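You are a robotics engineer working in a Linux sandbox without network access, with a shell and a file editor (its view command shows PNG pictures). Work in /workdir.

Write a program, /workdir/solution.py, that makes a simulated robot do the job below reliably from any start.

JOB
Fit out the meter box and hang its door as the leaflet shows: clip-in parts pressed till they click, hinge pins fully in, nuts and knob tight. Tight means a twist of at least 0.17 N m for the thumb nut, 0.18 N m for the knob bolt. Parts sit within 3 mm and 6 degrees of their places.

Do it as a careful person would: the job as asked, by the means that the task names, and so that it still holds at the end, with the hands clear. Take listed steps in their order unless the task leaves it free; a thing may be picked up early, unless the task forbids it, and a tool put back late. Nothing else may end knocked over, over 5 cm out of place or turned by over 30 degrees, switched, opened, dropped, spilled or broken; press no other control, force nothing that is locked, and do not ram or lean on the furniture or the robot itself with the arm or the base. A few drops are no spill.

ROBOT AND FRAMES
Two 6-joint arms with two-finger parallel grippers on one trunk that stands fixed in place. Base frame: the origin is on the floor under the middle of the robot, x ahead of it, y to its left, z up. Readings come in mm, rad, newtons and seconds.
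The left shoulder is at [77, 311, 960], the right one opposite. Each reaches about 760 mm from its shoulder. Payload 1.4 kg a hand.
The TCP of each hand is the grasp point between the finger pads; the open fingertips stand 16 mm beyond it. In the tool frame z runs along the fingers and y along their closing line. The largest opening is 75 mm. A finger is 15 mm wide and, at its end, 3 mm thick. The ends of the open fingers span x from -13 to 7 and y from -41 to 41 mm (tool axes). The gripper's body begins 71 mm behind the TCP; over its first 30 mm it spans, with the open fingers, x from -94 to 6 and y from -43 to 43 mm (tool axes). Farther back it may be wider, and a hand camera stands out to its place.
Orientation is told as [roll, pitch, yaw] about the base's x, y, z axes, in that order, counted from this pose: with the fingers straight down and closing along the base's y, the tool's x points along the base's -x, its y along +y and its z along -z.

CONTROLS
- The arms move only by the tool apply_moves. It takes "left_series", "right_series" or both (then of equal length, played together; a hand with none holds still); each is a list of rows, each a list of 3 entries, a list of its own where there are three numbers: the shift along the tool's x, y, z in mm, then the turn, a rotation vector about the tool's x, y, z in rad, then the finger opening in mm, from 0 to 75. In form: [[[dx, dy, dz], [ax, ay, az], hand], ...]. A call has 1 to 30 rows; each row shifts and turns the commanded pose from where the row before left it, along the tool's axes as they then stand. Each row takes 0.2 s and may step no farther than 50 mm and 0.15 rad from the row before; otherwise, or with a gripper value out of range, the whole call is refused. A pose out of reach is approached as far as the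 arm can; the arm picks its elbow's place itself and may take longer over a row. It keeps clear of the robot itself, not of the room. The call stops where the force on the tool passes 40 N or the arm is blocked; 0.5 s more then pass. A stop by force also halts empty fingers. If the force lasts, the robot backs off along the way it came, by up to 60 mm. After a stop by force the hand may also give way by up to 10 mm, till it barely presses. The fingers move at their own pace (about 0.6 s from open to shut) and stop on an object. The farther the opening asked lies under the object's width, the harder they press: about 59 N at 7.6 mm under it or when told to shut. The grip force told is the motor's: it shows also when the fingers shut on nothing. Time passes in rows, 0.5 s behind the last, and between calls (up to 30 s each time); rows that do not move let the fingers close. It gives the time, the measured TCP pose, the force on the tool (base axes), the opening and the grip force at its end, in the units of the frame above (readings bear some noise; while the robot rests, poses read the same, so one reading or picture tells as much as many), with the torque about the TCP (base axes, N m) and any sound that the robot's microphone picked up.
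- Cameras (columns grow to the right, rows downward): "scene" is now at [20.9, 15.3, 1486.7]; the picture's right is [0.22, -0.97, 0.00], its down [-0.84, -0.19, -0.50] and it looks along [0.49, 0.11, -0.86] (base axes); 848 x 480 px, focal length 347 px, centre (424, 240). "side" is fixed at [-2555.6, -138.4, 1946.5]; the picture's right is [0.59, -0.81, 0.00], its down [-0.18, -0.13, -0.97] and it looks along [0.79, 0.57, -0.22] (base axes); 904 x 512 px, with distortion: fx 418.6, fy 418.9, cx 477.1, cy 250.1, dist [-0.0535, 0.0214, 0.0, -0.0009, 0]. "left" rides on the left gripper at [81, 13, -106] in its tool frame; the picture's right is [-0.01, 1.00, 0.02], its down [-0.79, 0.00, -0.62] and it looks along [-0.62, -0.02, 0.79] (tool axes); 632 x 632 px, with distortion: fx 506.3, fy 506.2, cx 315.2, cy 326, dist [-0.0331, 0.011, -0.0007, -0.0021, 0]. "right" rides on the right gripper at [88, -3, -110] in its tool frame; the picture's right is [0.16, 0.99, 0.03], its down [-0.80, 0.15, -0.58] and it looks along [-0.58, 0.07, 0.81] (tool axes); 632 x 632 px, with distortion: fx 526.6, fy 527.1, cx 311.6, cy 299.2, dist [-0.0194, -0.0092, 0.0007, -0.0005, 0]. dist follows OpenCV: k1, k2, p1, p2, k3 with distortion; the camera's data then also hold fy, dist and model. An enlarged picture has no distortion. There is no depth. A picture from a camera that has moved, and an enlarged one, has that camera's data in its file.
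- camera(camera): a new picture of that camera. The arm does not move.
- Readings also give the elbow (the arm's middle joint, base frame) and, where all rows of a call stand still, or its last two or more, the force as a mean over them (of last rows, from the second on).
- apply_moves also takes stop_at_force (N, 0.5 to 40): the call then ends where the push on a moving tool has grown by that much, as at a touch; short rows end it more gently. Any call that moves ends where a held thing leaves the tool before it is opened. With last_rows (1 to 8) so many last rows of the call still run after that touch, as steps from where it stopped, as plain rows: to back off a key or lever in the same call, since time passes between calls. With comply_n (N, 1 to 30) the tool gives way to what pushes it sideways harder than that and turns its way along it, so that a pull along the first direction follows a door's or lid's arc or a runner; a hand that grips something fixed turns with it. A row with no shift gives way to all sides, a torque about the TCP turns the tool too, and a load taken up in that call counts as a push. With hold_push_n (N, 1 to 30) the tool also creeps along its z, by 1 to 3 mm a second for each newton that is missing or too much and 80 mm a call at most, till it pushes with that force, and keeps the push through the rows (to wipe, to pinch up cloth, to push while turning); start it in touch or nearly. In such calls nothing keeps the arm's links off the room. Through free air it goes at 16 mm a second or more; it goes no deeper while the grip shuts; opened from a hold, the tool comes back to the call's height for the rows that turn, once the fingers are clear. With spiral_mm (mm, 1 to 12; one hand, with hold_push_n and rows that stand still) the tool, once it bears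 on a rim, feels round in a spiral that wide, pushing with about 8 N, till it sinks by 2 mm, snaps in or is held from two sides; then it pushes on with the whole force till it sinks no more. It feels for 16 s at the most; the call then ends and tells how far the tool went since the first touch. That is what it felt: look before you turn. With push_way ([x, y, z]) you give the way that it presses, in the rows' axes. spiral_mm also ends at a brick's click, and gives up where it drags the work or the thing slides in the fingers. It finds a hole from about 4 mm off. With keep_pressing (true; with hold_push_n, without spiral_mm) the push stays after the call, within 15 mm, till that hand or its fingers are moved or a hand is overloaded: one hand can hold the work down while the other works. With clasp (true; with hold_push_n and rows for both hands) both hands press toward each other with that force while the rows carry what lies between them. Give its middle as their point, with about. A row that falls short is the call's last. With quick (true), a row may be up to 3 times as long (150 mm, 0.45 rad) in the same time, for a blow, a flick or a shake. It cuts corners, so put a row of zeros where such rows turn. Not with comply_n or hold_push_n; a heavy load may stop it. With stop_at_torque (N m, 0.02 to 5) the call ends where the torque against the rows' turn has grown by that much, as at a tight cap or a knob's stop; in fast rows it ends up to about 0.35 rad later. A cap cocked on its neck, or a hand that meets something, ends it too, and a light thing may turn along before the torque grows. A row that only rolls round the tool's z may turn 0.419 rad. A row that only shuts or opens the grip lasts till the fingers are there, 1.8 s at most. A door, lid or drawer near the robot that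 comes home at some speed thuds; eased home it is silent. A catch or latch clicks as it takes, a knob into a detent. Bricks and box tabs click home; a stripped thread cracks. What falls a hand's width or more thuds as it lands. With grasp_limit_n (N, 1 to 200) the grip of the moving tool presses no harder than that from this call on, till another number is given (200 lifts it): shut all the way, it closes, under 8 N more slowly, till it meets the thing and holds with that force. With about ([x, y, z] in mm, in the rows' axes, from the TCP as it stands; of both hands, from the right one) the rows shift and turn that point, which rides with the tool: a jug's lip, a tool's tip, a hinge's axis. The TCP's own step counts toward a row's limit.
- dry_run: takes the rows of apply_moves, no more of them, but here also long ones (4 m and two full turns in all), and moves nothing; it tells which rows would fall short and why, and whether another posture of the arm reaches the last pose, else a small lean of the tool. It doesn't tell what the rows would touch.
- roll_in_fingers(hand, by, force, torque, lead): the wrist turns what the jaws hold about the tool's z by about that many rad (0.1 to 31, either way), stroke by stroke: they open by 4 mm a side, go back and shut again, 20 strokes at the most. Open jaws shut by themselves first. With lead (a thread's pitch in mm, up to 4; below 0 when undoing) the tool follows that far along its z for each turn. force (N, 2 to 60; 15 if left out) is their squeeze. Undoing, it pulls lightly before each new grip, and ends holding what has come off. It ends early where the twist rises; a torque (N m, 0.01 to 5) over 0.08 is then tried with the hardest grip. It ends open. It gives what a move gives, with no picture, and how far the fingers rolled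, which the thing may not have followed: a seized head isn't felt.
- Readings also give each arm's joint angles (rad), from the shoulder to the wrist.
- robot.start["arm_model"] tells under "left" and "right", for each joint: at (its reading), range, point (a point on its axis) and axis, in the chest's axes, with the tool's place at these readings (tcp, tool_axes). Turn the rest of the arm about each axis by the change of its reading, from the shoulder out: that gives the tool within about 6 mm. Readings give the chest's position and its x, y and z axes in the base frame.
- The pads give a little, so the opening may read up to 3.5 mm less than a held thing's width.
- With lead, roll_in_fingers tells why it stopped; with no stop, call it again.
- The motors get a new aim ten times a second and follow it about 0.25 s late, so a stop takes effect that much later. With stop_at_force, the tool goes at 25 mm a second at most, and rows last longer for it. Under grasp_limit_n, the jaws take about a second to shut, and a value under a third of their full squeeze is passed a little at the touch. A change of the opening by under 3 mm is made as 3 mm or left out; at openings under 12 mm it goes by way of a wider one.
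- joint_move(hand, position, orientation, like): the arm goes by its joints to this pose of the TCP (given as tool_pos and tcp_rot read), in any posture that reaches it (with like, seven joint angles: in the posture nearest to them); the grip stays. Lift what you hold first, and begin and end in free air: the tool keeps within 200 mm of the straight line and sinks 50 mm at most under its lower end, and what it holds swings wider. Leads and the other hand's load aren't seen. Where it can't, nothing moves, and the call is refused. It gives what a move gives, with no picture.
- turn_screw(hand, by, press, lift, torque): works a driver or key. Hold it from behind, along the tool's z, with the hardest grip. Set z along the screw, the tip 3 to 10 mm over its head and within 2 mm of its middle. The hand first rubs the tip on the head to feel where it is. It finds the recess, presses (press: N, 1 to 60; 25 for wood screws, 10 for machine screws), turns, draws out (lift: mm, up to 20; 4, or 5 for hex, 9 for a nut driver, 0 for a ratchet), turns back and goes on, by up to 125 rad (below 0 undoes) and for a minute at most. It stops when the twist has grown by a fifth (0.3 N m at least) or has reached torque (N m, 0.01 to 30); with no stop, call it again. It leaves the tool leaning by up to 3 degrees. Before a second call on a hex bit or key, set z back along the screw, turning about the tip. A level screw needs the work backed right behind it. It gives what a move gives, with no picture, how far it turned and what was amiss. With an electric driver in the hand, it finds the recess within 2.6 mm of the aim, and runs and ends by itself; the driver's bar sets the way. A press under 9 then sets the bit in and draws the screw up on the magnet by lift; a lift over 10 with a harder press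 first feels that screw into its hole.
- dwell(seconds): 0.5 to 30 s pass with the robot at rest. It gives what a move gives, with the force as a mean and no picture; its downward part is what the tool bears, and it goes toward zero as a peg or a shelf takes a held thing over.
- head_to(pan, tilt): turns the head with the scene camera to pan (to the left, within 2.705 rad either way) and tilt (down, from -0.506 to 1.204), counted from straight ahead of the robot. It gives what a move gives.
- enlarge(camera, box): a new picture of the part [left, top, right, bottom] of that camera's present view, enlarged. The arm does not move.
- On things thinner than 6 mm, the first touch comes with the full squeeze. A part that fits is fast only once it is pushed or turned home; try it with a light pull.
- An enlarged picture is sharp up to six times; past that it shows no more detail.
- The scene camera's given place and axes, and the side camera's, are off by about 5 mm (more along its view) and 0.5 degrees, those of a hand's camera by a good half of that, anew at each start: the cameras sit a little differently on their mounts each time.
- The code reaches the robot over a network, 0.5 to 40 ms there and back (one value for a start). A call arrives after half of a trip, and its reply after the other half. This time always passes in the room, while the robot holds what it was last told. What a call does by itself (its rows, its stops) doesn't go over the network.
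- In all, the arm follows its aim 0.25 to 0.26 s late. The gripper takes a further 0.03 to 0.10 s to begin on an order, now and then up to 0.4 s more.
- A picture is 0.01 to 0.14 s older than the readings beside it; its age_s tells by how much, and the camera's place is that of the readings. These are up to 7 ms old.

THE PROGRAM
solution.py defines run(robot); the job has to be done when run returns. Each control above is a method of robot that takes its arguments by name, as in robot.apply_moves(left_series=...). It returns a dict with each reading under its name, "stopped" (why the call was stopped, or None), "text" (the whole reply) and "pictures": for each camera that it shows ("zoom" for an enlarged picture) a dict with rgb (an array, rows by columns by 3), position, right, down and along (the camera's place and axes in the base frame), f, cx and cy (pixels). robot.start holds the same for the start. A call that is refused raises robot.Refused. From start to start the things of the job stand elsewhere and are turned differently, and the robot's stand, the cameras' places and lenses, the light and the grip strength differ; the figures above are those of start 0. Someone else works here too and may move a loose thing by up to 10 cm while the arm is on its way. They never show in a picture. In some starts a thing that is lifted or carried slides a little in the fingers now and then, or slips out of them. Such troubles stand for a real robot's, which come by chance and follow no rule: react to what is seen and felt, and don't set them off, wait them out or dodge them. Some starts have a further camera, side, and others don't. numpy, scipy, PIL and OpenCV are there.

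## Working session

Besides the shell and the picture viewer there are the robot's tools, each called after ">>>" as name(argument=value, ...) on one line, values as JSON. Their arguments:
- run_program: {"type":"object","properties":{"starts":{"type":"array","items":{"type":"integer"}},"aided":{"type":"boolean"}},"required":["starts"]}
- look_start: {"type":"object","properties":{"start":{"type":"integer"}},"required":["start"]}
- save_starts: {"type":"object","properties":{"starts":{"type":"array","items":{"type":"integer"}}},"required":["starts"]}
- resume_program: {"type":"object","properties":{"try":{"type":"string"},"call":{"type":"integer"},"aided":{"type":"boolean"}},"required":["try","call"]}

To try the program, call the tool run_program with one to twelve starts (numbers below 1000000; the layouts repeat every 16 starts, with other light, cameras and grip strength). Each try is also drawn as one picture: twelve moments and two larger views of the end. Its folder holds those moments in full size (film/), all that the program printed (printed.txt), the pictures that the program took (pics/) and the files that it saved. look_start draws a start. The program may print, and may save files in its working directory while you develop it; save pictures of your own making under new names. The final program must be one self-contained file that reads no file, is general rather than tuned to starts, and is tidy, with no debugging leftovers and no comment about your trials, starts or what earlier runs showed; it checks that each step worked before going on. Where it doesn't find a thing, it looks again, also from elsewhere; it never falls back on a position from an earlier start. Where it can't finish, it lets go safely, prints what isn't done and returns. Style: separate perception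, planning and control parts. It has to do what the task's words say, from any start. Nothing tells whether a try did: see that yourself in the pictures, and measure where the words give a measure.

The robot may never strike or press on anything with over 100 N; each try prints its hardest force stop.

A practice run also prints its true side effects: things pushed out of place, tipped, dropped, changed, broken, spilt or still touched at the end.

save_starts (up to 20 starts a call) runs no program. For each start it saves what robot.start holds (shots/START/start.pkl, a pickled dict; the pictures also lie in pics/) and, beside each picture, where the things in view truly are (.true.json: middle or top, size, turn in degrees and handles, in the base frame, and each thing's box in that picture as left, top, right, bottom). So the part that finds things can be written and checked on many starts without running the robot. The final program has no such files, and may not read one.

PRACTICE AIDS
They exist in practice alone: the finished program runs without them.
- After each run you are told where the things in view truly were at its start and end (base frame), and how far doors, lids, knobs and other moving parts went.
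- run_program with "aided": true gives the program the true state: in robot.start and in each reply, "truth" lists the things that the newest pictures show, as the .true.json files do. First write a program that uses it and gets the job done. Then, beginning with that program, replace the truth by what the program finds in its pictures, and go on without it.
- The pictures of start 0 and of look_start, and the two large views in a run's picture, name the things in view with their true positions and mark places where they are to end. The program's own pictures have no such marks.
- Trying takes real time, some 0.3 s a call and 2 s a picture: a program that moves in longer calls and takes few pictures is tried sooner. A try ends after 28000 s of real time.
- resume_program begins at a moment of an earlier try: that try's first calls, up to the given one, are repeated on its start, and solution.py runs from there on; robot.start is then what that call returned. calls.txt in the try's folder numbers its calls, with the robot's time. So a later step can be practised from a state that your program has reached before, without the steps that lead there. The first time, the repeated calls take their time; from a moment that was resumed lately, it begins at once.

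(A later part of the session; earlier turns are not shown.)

View /workdir/runs/044_start25/film.png

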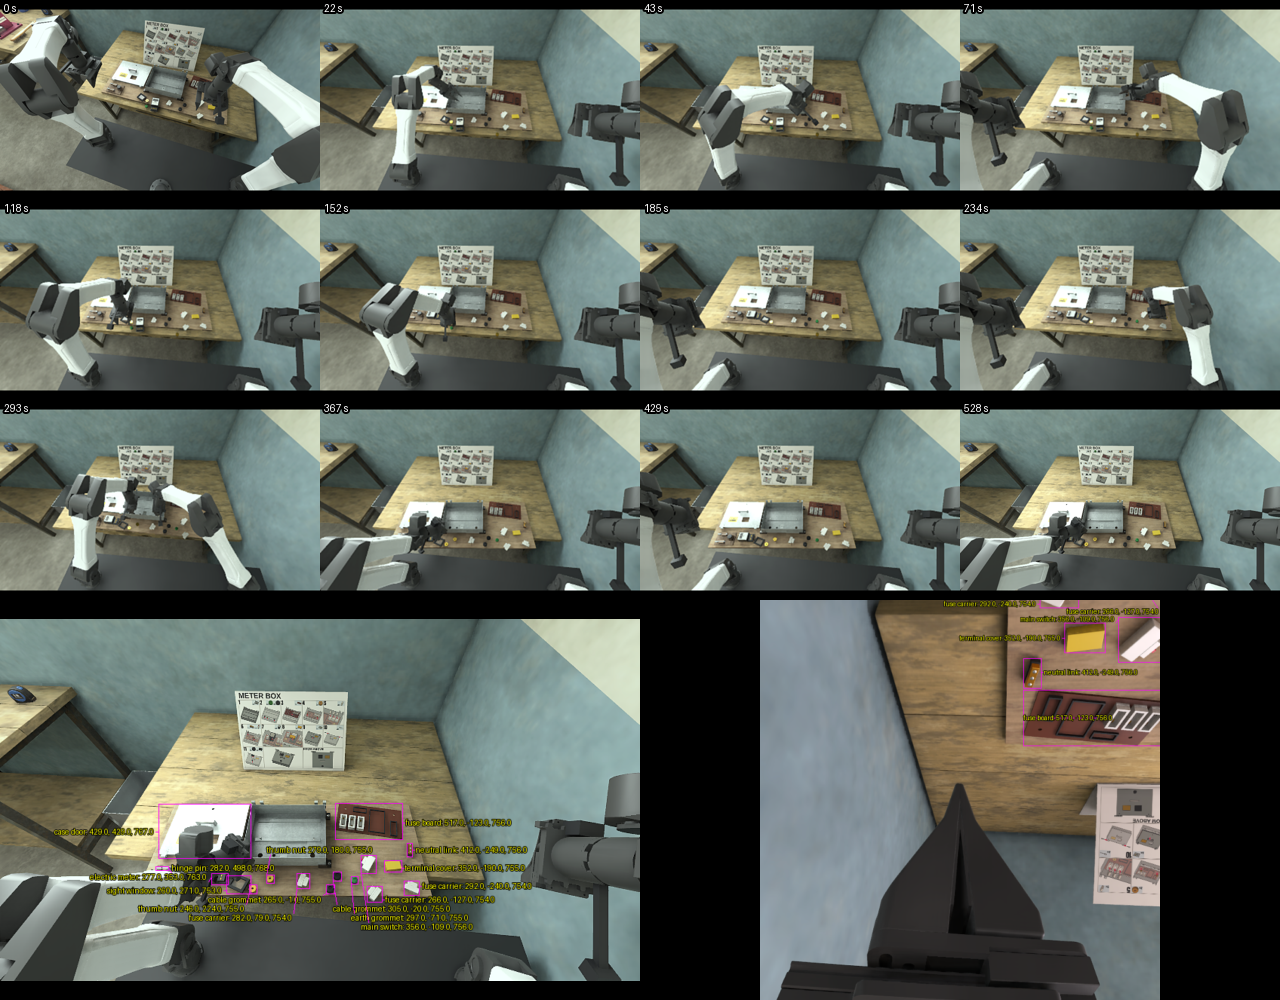

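```bash
cd /workdir && wc -l src/*.py exp/dev3.py
```

```text
   231 src/a_geometry.py
   265 src/b_solids.py
   236 src/c_models.py
   268 src/d_fitting.py
   218 src/e_recognise.py
   108 src/f_calibration.py
   265 src/f_world.py
   352 src/g_planning.py
   189 src/h_control.py
   302 src/i_handling.py
   253 src/j_job.py
    86 exp/dev3.py
  2773 total
```

```bash
cd /workdir && cat src/i_handling.py
```

```text
# ======================================================================================
# Control, part 2: picking parts up, carrying them and setting them down.
# ======================================================================================

class Handler:
    """Moves parts about with one hand at a time, while the other one is parked."""

    def __init__(self, robot):
        self.robot, self.world = robot, World(robot)
        self.calibration = self.world.calibration
        self.arms = {hand: Arm(robot, hand, self.calibration) for hand in HANDS}
        self.latest_pick, self.random = None, np.random.default_rng(0)

    def get_bearings(self):
        """Finds the box, learns from views of it how each arm's readings err, and finds the parts."""
        world = self.world
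        for hand, arm in self.arms.items():
            arm.command = PARKED[hand]
            arm.get_in_step()
        world.find_box()
        for hand, arm in self.arms.items():
            arm.opening, seen = 30.0, 0
            tools = viewing_poses(self.calibration.mount(hand), world.box, world.box.world((0, 0, 20)), 335)
            for joints in unlike_postures(arm.chain, tools, 14):
                if seen < 7:
                    arm.fly([arm.joints, joints])
                    view = world.hand_view(arm)
                    if seen < 3:
                        world.sight_fingers(arm, view)
                    if world.sight(arm, view, world.box.middle, 0.38):
                        world.note_grey(view, hand)
                        seen += 1
            arm.fly([arm.joints, arm.chain.solve(PARKED[hand])[0]])
            if seen < 4:
                raise Trouble(f"the {hand} camera does not show the box")
        world.take_stock()

    def space(self, *without):
        return Space(self.world.relief(*without), self.world.home, {hand: arm.chain for hand, arm in self.arms.items()})

    def travel(self, arm, tool):
        """Goes through the air to a pose, clear of what stands on the bench."""
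        arm.get_in_step(only_if_lost=bool(arm.part))
        goal = arm.chain.reach_for(tool)
        corners = self.space().route(arm.hand, arm.target, goal, max(arm.opening, arm.width), arm.load)
        if not corners:
            raise Trouble("there is no free way")
        arm.fly(corners)

    def park(self, *arms):
        for arm in arms or self.arms.values():
            if gap(arm.tool, PARKED[arm.hand])[0] > 60:
                self.travel(arm, PARKED[arm.hand])

    def call_up(self, hand):
        """Parks the other arm, and uses the free view that this gives to see whether the box has moved."""
        other = self.arms[HANDS[hand == "left"]]
        if gap(other.tool, PARKED[other.hand])[0] > 60:
            self.park()
            self.world.track_jig()
        return self.arms[hand]

    def pick(self, part, grasp, away):
        """Looks at a part from close by, takes it and shifts it away. Gives the arm, or None if the grasp won't do."""
        world, arm, self.latest_pick = self.world, self.call_up(grasp.hand), (part, grasp)
        tool = part.body.pose @ grasp.tool
        arm.opening, up = self.space(part).roomy_opening(arm.hand, tool, grasp.width)[0], way_out(tool)
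        rise = max(part.body.corners[:, 2].max() + 12 - apply(tool, (0, 0, FINGERTIP))[2], 22)
        self.travel(arm, lifted(tool, rise, up))
        if not self.look_at(arm, part):
            return None
        tool = part.body.pose @ grasp.tool
        opening, room = self.space(part).roomy_opening(arm.hand, tool, grasp.width)
        if room < -1:
            part.failed_grasps.append(grasp)
            return None
        if abs(opening - arm.opening) > 2.5:
            arm.set_fingers(opening)
        if gap(arm.tool, lifted(tool, rise, up))[0] > 2.5:
            arm.glide(lifted(tool, rise - 4, up))
        self.straddle(arm, part, grasp)
        arm.set_fingers(0)
        if not -4.5 < arm.width - grasp.width < 3:
            raise Trouble(f"the fingers shut to {arm.width} mm on the {grasp.width:.1f} mm of the {part.kind.name}")
        arm.take(part, centred(inverse(arm.tool) @ part.body.pose, inverse(grasp.tool)))
        tool = arm.tool
        arm.glide(shifted(tool, away))
        if (arm.tool - tool)[:3, 3] @ unit(away) < 0.3 * norm(away):
            arm.glide(tool)
            self.release(arm, tool @ arm.load.pose)
            raise Stuck(f"the {part.kind.name} does not come away")
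        if not world.sight_load(arm, world.hand_view(arm), 2.0):
            raise Trouble(f"the {part.kind.name} sits badly in the fingers")
        return arm

    def straddle(self, arm, part, grasp):
        """Brings the open fingers round a part, and looks whether they are."""
        for tolerance in (2.3, 2.8, 3.5):
            tool = part.body.pose @ grasp.tool
            arm.home_in(tool, 1.6, way_out(tool))
            view = self.world.hand_view(arm)
            self.world.sight(arm, view, part.body.middle)
            self.world.sight_part(arm, view, part)
            if gap(arm.tool, part.body.pose @ grasp.tool)[0] < tolerance:
                return
        raise Trouble(f"the fingers don't get round the {part.kind.name}")

    def hover(self, arm, place, height, axis=Z):
        """Carries the load to over a place, and looks how hand and load stand."""
        self.travel(arm, lifted(place @ inverse(arm.load.pose), height, axis))
        self.check(arm, place)

    def check(self, arm, place):
        view = self.world.hand_view(arm)
        self.world.sight(arm, view, place[:3, 3])
        if not self.world.sight_load(arm, view, 1.0):
            raise Trouble(f"the {arm.part.kind.name} has slipped in the fingers")

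    def release(self, arm, place):
        """Lets go of the load at a place and draws back."""
        tool, held = arm.tool, arm.load.at(place)
        arm.set_fingers(self.space().roomy_opening(arm.hand, tool, arm.width + 2)[0])
        arm.drop().body = held
        arm.glide(lifted(tool, 15, way_out(tool)))
        arm.rise(max(held.corners[:, 2].max() + 14 - apply(arm.tool, (0, 0, FINGERTIP))[2], 8))

    def lower(self, arm, place):
        tool = place @ inverse(arm.load.pose)
        path = arm.line(tool, speed=20)
        arm.follow(path + arm.line(tool, -(arm.weight + 0.8) * Z, place[:3, 3], start=path[-1]))
        self.release(arm, shifted(place, (arm.held.pose - place)[:3, 3] * [1, 1, 0]))

    def put(self, arm, place):
        part = arm.part
        self.hover(arm, place, HOVER)
        self.lower(arm, place)
        self.look_at(arm, part)

    def look_at(self, arm, part):
        """Corrects the places of a lying part and of its neighbours. Tells whether it lay where it was expected."""
        world, view = self.world, self.world.hand_view(arm)
        world.sight(arm, view, part.body.middle)
        as_expected = world.sight_part(arm, view, part)
        if not as_expected:
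            part.lose()
            world.find_missing(world.finder(view, arm.hand))
        if not part.body:
            raise Trouble(f"the {part.kind.name} is no longer where it was")
        for other in world.parts:
            if other is not part and other.body and not other.fitted and other.body.distance(part.body.middle) < 45:
                world.sight_part(arm, view, other)
        return as_expected

    def search(self):
        """Looks with the hands for the parts that the head doesn't make out: where they may be, then all over."""
        world = self.world
        for part in world.parts:
            bodies = [body for body in (part.hunch and part.hunch.body, part.trace) if body]
            for spots in ([body.middle for body in bodies], world.box.world(HIDING_PLACES)):
                for hand, spot in itertools.product(HANDS, spots):
                    if not part.body:
                        with contextlib.suppress(Trouble):
                            self.peer(hand, part, spot)

    def peer(self, hand, part, spot):
        """Looks at a spot from two sides, unless the part turns up sooner."""
        world, space = self.world, self.space()
        spot = np.append(spot[:2], max(space.relief.height(spot, -6), space.relief.bench) + 8)
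        far = any(other.kind.large and not other.body for other in world.parts)
        tools = viewing_poses(self.calibration.mount(hand), world.box, spot, 340 if far else 230)
        for joints in unlike_postures(space.chains[hand], tools[space.blindness(hand, tools, spot) < 0.1], 2):
            if not part.body:
                arm = self.call_up(hand)
                arm.opening = 60.0
                self.travel(arm, arm.chain.forward(joints))
                view = world.hand_view(arm)
                world.sight(arm, view, spot)
                world.find_missing(world.finder(view, hand))

    def stops(self, part, near, stands=None):
        """The places where a part may be set down."""
        box, relief = self.world.box, self.space(part).relief
        if part.kind.large:
            return wide_resting_places(part.kind, box, self.world.home, relief)
        return resting_places(part.kind, box, relief, near, stands)

    def get_clear(self, arm):
        """After trouble: eases off, sets down what the hand still holds and parks it."""
        arm.get_in_step(only_if_lost=True)
        if gap(arm.tool, PARKED[arm.hand])[0] < 60 and not arm.part:
            return
        if arm.torques.any():
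            arm.fly([arm.target, arm.joints])
        if arm.part and (arm.width < 0.5 * arm.grip or arm.part.fitted):
            arm.drop()
        if not arm.part and arm.width > 3:
            arm.set_fingers(max(arm.opening, arm.width + 8))
        arm.rise(35)
        if arm.part:
            self.set_aside(arm)
        self.park(arm)

    def set_aside(self, arm):
        """Sets the load down within easy reach, not at the same place each time; if need be, tilted as it is held."""
        for stands in (None, [arm.held.pose[:3, :3]]):
            places = np.reshape(self.stops(arm.part, arm.held.middle, stands), (-1, 1, 4, 4))
            places = (places @ arm.part.kind.alike).reshape(-1, 4, 4)
            tools = places @ inverse(arm.load.pose)
            costs = self.space().pose_costs(arm.hand, arm.joints, tools, arm.width + 8)
            if costs.min() < 2500:
                break
        best = np.argmin(costs + self.random.uniform(0, 300, len(costs)))
        self.travel(arm, lifted(tools[best], HOVER))
        self.lower(arm, places[best])

    def bring(self, part, goals, approach=HOVER * Z):
        """Takes a part in a grasp that suits one of some places, setting it down on the way if need be.

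        The places are in the box's frame. Gives the arm and the place that it suits, in the room.
        """
        for _ in range(7):
            box = self.world.box
            planner = Planner(part.kind, box.scale, self.space(part), part.failed_grasps)
            transfer = planner.first_transfer(part.body.pose, box.pose @ goals, self.stops(part, part.body.middle), approach)
            if not transfer:
                break
            way = (transfer.place - part.body.pose)[:3, 3]
            seated = transfer.final and norm(way) < norm(approach) and norm(cross(way, unit(approach))) < 4
            arm = self.pick(part, transfer.grasp, approach if seated else HOVER * Z)
            place = self.world.box.pose @ inverse(box.pose) @ transfer.place
            if arm and transfer.final:
                return arm, place
            if arm:
                self.put(arm, place)
        raise Trouble(f"no grasp takes the {part.kind.name} to its place")

    def strays(self):
        """The small parts that would not ride safely on the board: off it, on its very edge, or apt to roll or topple."""
        box = self.world.box

        def astray(part):
            (x, y, _), height = box.local(part.body.middle), box.local(part.body.corners)[:, 2].min() - BOARD_TOP
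            unsteady = part.kind is KNOB or part.kind.round and abs(part.body.pose[2, 2]) < 0.9
            return height < -4 or y < BOARD_Y[0] + 5 or abs(x) > BOARD_X[1] - 5 or unsteady and height < 10

        return [part for part in self.world.parts if part.body and not (part.kind.large or part.fitted) and astray(part)]

    def put_on_board(self, part):
        places = resting_places(part.kind, self.world.box, self.space(part).relief, part.body.middle)
        upright = [place for place in places if place[2, 2] > 0.9]
        self.put(*self.bring(part, inverse(self.world.box.pose) @ (upright or places)))

    def slide_jig(self, offset):
        """Slides the box on its board, with both hands on its front wall, to some way before its first place."""
        home, spots = self.world.home, np.array([(x, -101, 0) for x in WALL_GRIPS])
        for tolerance in (12, 12, 15, 20, 30):
            distances = (home.world(spots) - self.world.box.world(spots)) @ home.pose[:3, 1] - offset
            if abs(distances.mean()) < tolerance:
                return
            self.shove(distances)
        raise Trouble("the board does not slide")

    def shove(self, distances):
        """Pushes or pulls the places of the front wall that the hands take, each by its distance, or till one slips."""
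        box, back, pulling = self.world.box, self.world.home.pose[:3, 1], distances.mean() < 0
        way, lengths, contact = (-back, -distances, WALL_CONTACT[True]) if pulling else (back, distances, WALL_CONTACT[False])
        arms, firsts, lasts = list(self.arms.values()), [], []
        self.park()
        for arm, x, distance in zip(arms, WALL_GRIPS, distances):
            firsts.append(wall_pose(arm.chain, box, x, pulling))
            lasts.append(wall_pose(arm.chain, box.at(shifted(box.pose, distance * back)), x, pulling))
            arm.opening, before = 0.0, shifted(firsts[-1], -7 * way)
            self.travel(arm, before @ pose(-45 * Z) if pulling else lifted(before, 35))
            self.world.sight(arm, self.world.hand_view(arm), before[:3, 3])
            arm.glide(before)
        gone, forces, downs, risen = 0.0, np.full(2, 3.0), np.zeros(2), np.zeros(2)
        try:
            while gone < lengths.mean() - 4 and forces.max() < 26 and risen.max() < 22:
                share = min((gone + 8) / lengths.mean(), 1)
                tools = [blend(first, last, share) for first, last in zip(firsts, lasts)]
                drive({arm: arm.line(tool, force * way - down * Z, apply(tool, contact), speed=15)
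                       for arm, tool, force, down in zip(arms, tools, forces, downs)})
                moved = np.array([apply(arm.tool, contact) - apply(first, contact) for arm, first in zip(arms, firsts)])
                reached, risen = moved @ way - 0.1 * forces, moved[:, 2]
                gone, forces = max(reached.mean(), 0), np.maximum(forces + np.clip(0.2 * (share * lengths - reached), -1.5, 1.5), 2)
                downs = np.clip(downs + 0.15 * risen, 0, 8)
        finally:
            drive({arm: arm.line(shifted(arm.tool, -10 * way)) for arm in arms})
            self.world.move_jig(pose(gone * way))
            for arm in arms:
                arm.fly([arm.target, arm.chain.reach_for(lifted(arm.tool @ pose(-12 * Z), 42))])
            self.park()
            self.world.track_jig(20.0)


def centred(found, planned):
    """Where a part comes to sit in the tool's frame, once the closing fingers have squared and centred it."""
    middle = apply(found @ inverse(planned), PAD_MIDDLE)
    square = turned(found, rotvec(swing(found[:3, :3] @ planned[1, :3], Y)), middle)
    return shifted(square, -middle[1] * Y)
```

```bash
cd /workdir && cat src/j_job.py
```

```text
# ======================================================================================
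# Control, part 3: fitting the parts, in the leaflet's order.
# ======================================================================================

Step = collections.namedtuple("Step", "kind fastening seat rim inside turn", defaults=[np.eye(3)])
PANEL = np.array([0, 27.5, RAIL_TOP])
STEPS = (  # A part that is off centre is stopped at `rim` over its seat; one that has entered is lower than `inside`.
    *(Step(CABLE_GROMMET, "clip", (*at, -3.2), 5.5, 3.8) for at in CABLE_HOLES),
    Step(EARTH_GROMMET, "clip", (*EARTH_HOLE, -3.2), 5.5, 3.8),
    Step(FUSE_BOARD, "rest", PANEL, 14.2, 11.0),
    *(Step(NUT, "thread", (*at, RAIL_TOP + 4.1), 11.0, 8.2) for at in STUDS),
    *(Step(CARRIER, "clip", PANEL + (*at, BASE_FLOOR), 8.3, 6.8) for at in FUSE_BASES),
    Step(LINK, "clip", PANEL + (*LINK_FRAME, 4.1), 5.0, 3.3),
    Step(SWITCH, "clip", PANEL + (*SWITCH_FRAME, 4.1), 5.0, 3.3),
    Step(METER, "clip", PANEL + (*METER_FRAME, 4.1), 5.0, 3.3),
    Step(COVER, "clip", PANEL + (*METER_FRAME, 4.1) + (0, -31.45, 7.9), 10.3, 7.0),
    Step(DOOR, "rest", (0, 0, 49.0), 11.0, 8.0),
    *(Step(PIN, "slide", (side * (HINGE_END - 43.5), HINGE_Y, HINGE_Z), 43.5, 35.0, rot(side * Y * math.pi / 2))
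      for side in (-1, 1)),
    Step(KNOB, "thread", (*KNOB_HOLE, 48.5), 13.0, 8.0),
    Step(WINDOW, "clip", (*CUT_OUT, 58.5), 4.0, 2.8))
KNOB_TO_RACK = Step(KNOB, "rest", KNOB_IN_RACK[:3, 3], 14.0, 9.0, KNOB_IN_RACK[:3, :3])
PITCH, SNUG, TIGHT, VERY_TIGHT = 1.0, 0.14, 0.24, 0.34


class Fitter(Handler):
    def persist(self, action, *arguments):
        """Carries out an action; after trouble, frees the hands, looks the bench over and tries again."""
        trouble = self.latest_pick = None
        for _ in range(8):
            try:
                if trouble:
                    self.recover()
                return action(*arguments)
            except (Trouble, self.robot.Refused) as error:
                trouble = error
        raise Trouble(str(trouble))

    def recover(self):
        if self.latest_pick:
            (part, grasp), self.latest_pick = self.latest_pick, None
            part.failed_grasps.append(grasp)
        for arm in self.arms.values():
            self.get_clear(arm)
        self.look_round()

    def look_round(self):
        self.park()
        self.world.track_jig(6.0)
        self.world.survey()
        self.search()

    def draw_near(self):
        """Makes the parts safe on the board and draws it to where the arms reach well into the box."""
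        world, tended = self.world, []
        while part := next((part for part in self.strays() if tended.count(part) < 2), None):
            tended.append(part)
            with contextlib.suppress(Trouble):
                self.persist(self.secure, part)
            if not self.strays():
                self.persist(self.look_round)
        self.persist(self.slide_jig, np.clip(world.home.pose[0, 3] - WORKING_DISTANCE, 0, LONGEST_PULL))
        self.persist(self.look_round)

    def secure(self, part):
        if part not in self.strays():
            return
        if part.kind is KNOB:
            self.bed_down(*self.fetch(part, KNOB_TO_RACK), KNOB_TO_RACK)
        else:
            self.put_on_board(part)

    def carry_out(self, step):
        part = next((part for part in self.world.parts if part.fitted is step), None) or self.fit(step)
        if step.fastening == "thread":
            self.tighten(part, step)

    def clear_up(self):
        """Frees the hands and slides the board back to where it stood."""
        self.persist(self.recover)
        self.persist(self.slide_jig, 8.0)

    def fetch(self, part, step):
        box = self.world.box
        seat = pose(np.multiply(step.seat, box.scale), step.turn)
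        return self.bring(part, [seat], (step.rim * box.scale + 18) * box.pose[:3, :3] @ step.turn[:, 2])

    def fit(self, step):
        """Brings a part to its seat and presses it in, or sets it on its thread. Gives the part."""
        parts = [part for part in self.world.parts if part.kind is step.kind and part.body and not part.fitted]
        if not parts:
            raise Trouble(f"no {step.kind.name} is to be seen")
        seat = self.world.box.place(pose(step.seat, step.turn))
        part = min(parts, key=lambda part: gap(part.body.pose, seat)[0])
        try:
            arm, place = self.fetch(part, step)
        except Stuck:
            if step.fastening != "thread" or gap(part.body.pose, seat)[0] > step.rim:
                raise
            part.fitted, part.body = step, part.body.at(lifted(seat, step.inside / 2))
            return part
        try:
            {"clip": self.clip_in, "thread": self.start_thread}.get(step.fastening, self.bed_down)(arm, place, step)
        except Trouble:
            if step.fastening == "clip" and arm.clicked:
                part.fitted, part.body = step, Body(part.kind.shape, place, self.world.box.scale)
            elif step.fastening == "slide" and arm.part:
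                arm.glide(lifted(place @ inverse(arm.load.pose), step.rim + 8, place[:3, 2]))
            raise
        part.fitted = step
        return part

    def misfit(self, arm, place):
        """Looks how far the load still stands out of its seat, at its worst corner, and its shift across it."""
        self.check(arm, place)
        shifts = arm.held.corners - arm.load.at(place).corners
        return float((shifts @ place[:3, 2]).max()), (inverse(place) @ arm.held.pose)[:3, 3] * [1, 1, 0]

    def offers(self, arm, place, step):
        """Offers the load to its seat with a light push, again and again. Yields whether it is in, and how far aside."""
        axis, rim = place[:3, 2], step.rim * self.world.box.scale
        mouth = lifted(place, rim, axis)
        if self.space().blindness(arm.hand, lifted([mouth @ inverse(arm.load.pose)], 10), mouth[:3, 3] + 10 * Z)[0] > 0.5:
            self.hover(arm, lifted(mouth, 18, axis), 27)
        self.hover(arm, mouth, 18, axis)
        sight, tries = unit(apply(inverse(mouth) @ arm.tool, arm.chain.camera)), []
        for attempt in range(14):
            aim = next_aim(tries, sight)
            arm.glide(mouth @ pose(aim + 7 * Z) @ inverse(arm.load.pose))
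            self.check(arm, place)
            tool = mouth @ pose(aim) @ inverse(arm.load.pose)
            path, push = arm.line(tool, speed=12), -(3 + 0.3 * attempt) * axis
            arm.follow(path + arm.line(lifted(tool, -min(rim / 2, 6), axis), push, place[:3, 3], start=path[-1]))
            height, aside = self.misfit(arm, place)
            tries.append((aim, aside))
            yield height < step.inside * self.world.box.scale and norm(aside) < 5.5, norm(aside)
        raise Trouble(f"the {step.kind.name} does not enter its seat")

    def press(self, arm, tool, axis, point, forces):
        """Presses harder and harder, till something is heard to snap in, and eases off to a light push."""
        for force in forces:
            if not arm.clicked:
                arm.glide(tool, -force * axis, point)
        arm.glide(tool, -6 * axis, point)

    def clip_in(self, arm, place, step):
        """Presses the load till it clicks: first as it is held, then with the fingertips on its top."""
        part, axis, opening = arm.part, place[:3, 2], arm.width - 10 if arm.width > 27 else 0
        for attempt, (entered, aside) in enumerate(self.offers(arm, place, step)):
            tool = place @ inverse(arm.load.pose)
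            if entered or aside < 1.0 + 0.3 * attempt or arm.clicked:
                self.press(arm, tool, axis, place[:3, 3], (10, 16, 22))
                if arm.clicked or self.misfit(arm, place)[0] < step.inside:
                    break
        self.release(arm, place)
        if not arm.clicked:
            tool, point = pressing_pose(part.body, tool, opening)
            arm.set_fingers(opening)
            arm.home_in(lifted(tool, 4, axis), 2.0, axis)
            arm.glide(lifted(tool, 1, axis), -3 * axis, point)
            self.press(arm, tool, axis, point, (12, 18, 24, 28, 32, 35))
            arm.glide(lifted(tool, 14, axis))
        if not arm.clicked:
            raise Trouble(f"the {part.kind.name} does not click")

    def start_thread(self, arm, place, step):
        if any(entered for entered, _ in self.offers(arm, place, step)):
            self.release(arm, lifted(place, (arm.held.pose - place)[2, 3]))

    def bed_down(self, arm, place, step):
        """Pushes a part that only rests or slides in its seat all the way in, lets go of it and looks at it."""
        part, axis = arm.part, place[:3, 2]
        for entered, _ in self.offers(arm, place, step):
            for force in (6, 9, 12) if entered else ():
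                arm.glide(place @ inverse(arm.load.pose), -(arm.weight + force) * axis, place[:3, 3], speed=20)
                height, aside = self.misfit(arm, place)
                if norm(aside) > 5.5:
                    break
                if height < (2.5 if part.kind.large else force / 6):
                    arm.glide(place @ inverse(arm.load.pose), -arm.weight * Z - axis, place[:3, 3])
                    self.release(arm, place)
                    return self.inspect(arm, part, place, 2.0)

    def inspect(self, arm, part, place, tolerance):
        """Looks whether a part is in its seat and stands out by no more than a tolerance."""
        view, axis = self.world.hand_view(arm), place[:3, 2]
        if self.world.sight(arm, view, place[:3, 3]) and self.world.sight_depth(view, part, axis) is False:
            part.fitted = None
            raise Trouble(f"the {part.kind.name} is not seen in its seat")
        if (part.body.pose - place)[:3, 3] @ axis > tolerance:
            raise Trouble(f"the {part.kind.name} stands out of its seat")

    def tighten(self, part, step):
        """Screws a nut or bolt down, stroke by stroke, till it is tight."""
        world, place = self.world, self.world.box.place(pose(step.seat))
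        axis, plan = place[:3, 3], turning_stroke(part.kind, world.box.scale, place, self.space(part))
        if not plan:
            raise Trouble(f"no hand can turn the {part.kind.name}")
        arm, stroke, width = self.call_up(plan[0]), plan[1], plan[2]
        arm.opening, twists = width + STROKE_PLAY, [0.0]
        self.travel(arm, lifted(stroke[0], part.body.pose[2, 3] - axis[2] + 22))
        part.fitted = None
        self.inspect(arm, part, place, step.inside)
        part.fitted, height, index = step, part.body.pose[2, 3] - axis[2], 0
        while twists[-1] < VERY_TIGHT and sum(twist > TIGHT for twist in twists[-6:]) < 3:
            tools = lifted(stroke, max(height, 0))
            if height < -4 * PITCH:
                part.fitted = None
                raise Trouble(f"the {part.kind.name} does not come tight")
            if index == len(stroke) - 1:
                arm.set_fingers(width + STROKE_PLAY)
                arm.follow(arm.arc(tools[-1], axis, index * STROKE_STEP))
                arm.get_in_step()
                index = 0
                world.sight(arm, world.hand_view(arm), axis)
            elif twists[-1] > TIGHT:
                arm.set_fingers(width + STROKE_PLAY)
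            if arm.opening:
                arm.home_in(tools[index], 1.8)
                arm.set_fingers(0)
                if not -4.5 < arm.width - width < 3:
                    raise Trouble(f"the fingers missed the {part.kind.name}")
            steps = min(2 if max(twists[-3:]) > SNUG else 6 if height < 1.5 * PITCH else 12, len(stroke) - 1 - index)
            arm.follow(arm.arc(tools[index], axis, -steps * STROKE_STEP, -1.5 * Z))
            index, height = index + steps, height - PITCH * steps * STROKE_STEP / (2 * math.pi)
            part.body = part.body.at(lifted(place, max(height, 0)))
            twists.append(arm.twist)
        arm.set_fingers(width + STROKE_PLAY)
        arm.glide(lifted(tools[index], 15))
        arm.rise(12)
        self.inspect(arm, part, place, 2.0)
        part.body = part.body.at(place)


def run(robot):
    fitter, left_to_do = Fitter(robot), list(STEPS)
    try:
        fitter.get_bearings()
        fitter.persist(fitter.search)
        fitter.draw_near()
        while left_to_do:
            fitter.persist(fitter.carry_out, left_to_do[0])
            del left_to_do[0]
        print("All parts are fitted.")
    except (Trouble, robot.Refused) as trouble:
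        print(f"Stopped because {trouble}. Not done: {', '.join(step.kind.name for step in left_to_do)}.")
    try:
        if fitter.world.home:
            fitter.clear_up()
    except Trouble as trouble:
        print(f"The board is not back in its place: {trouble}.")
```

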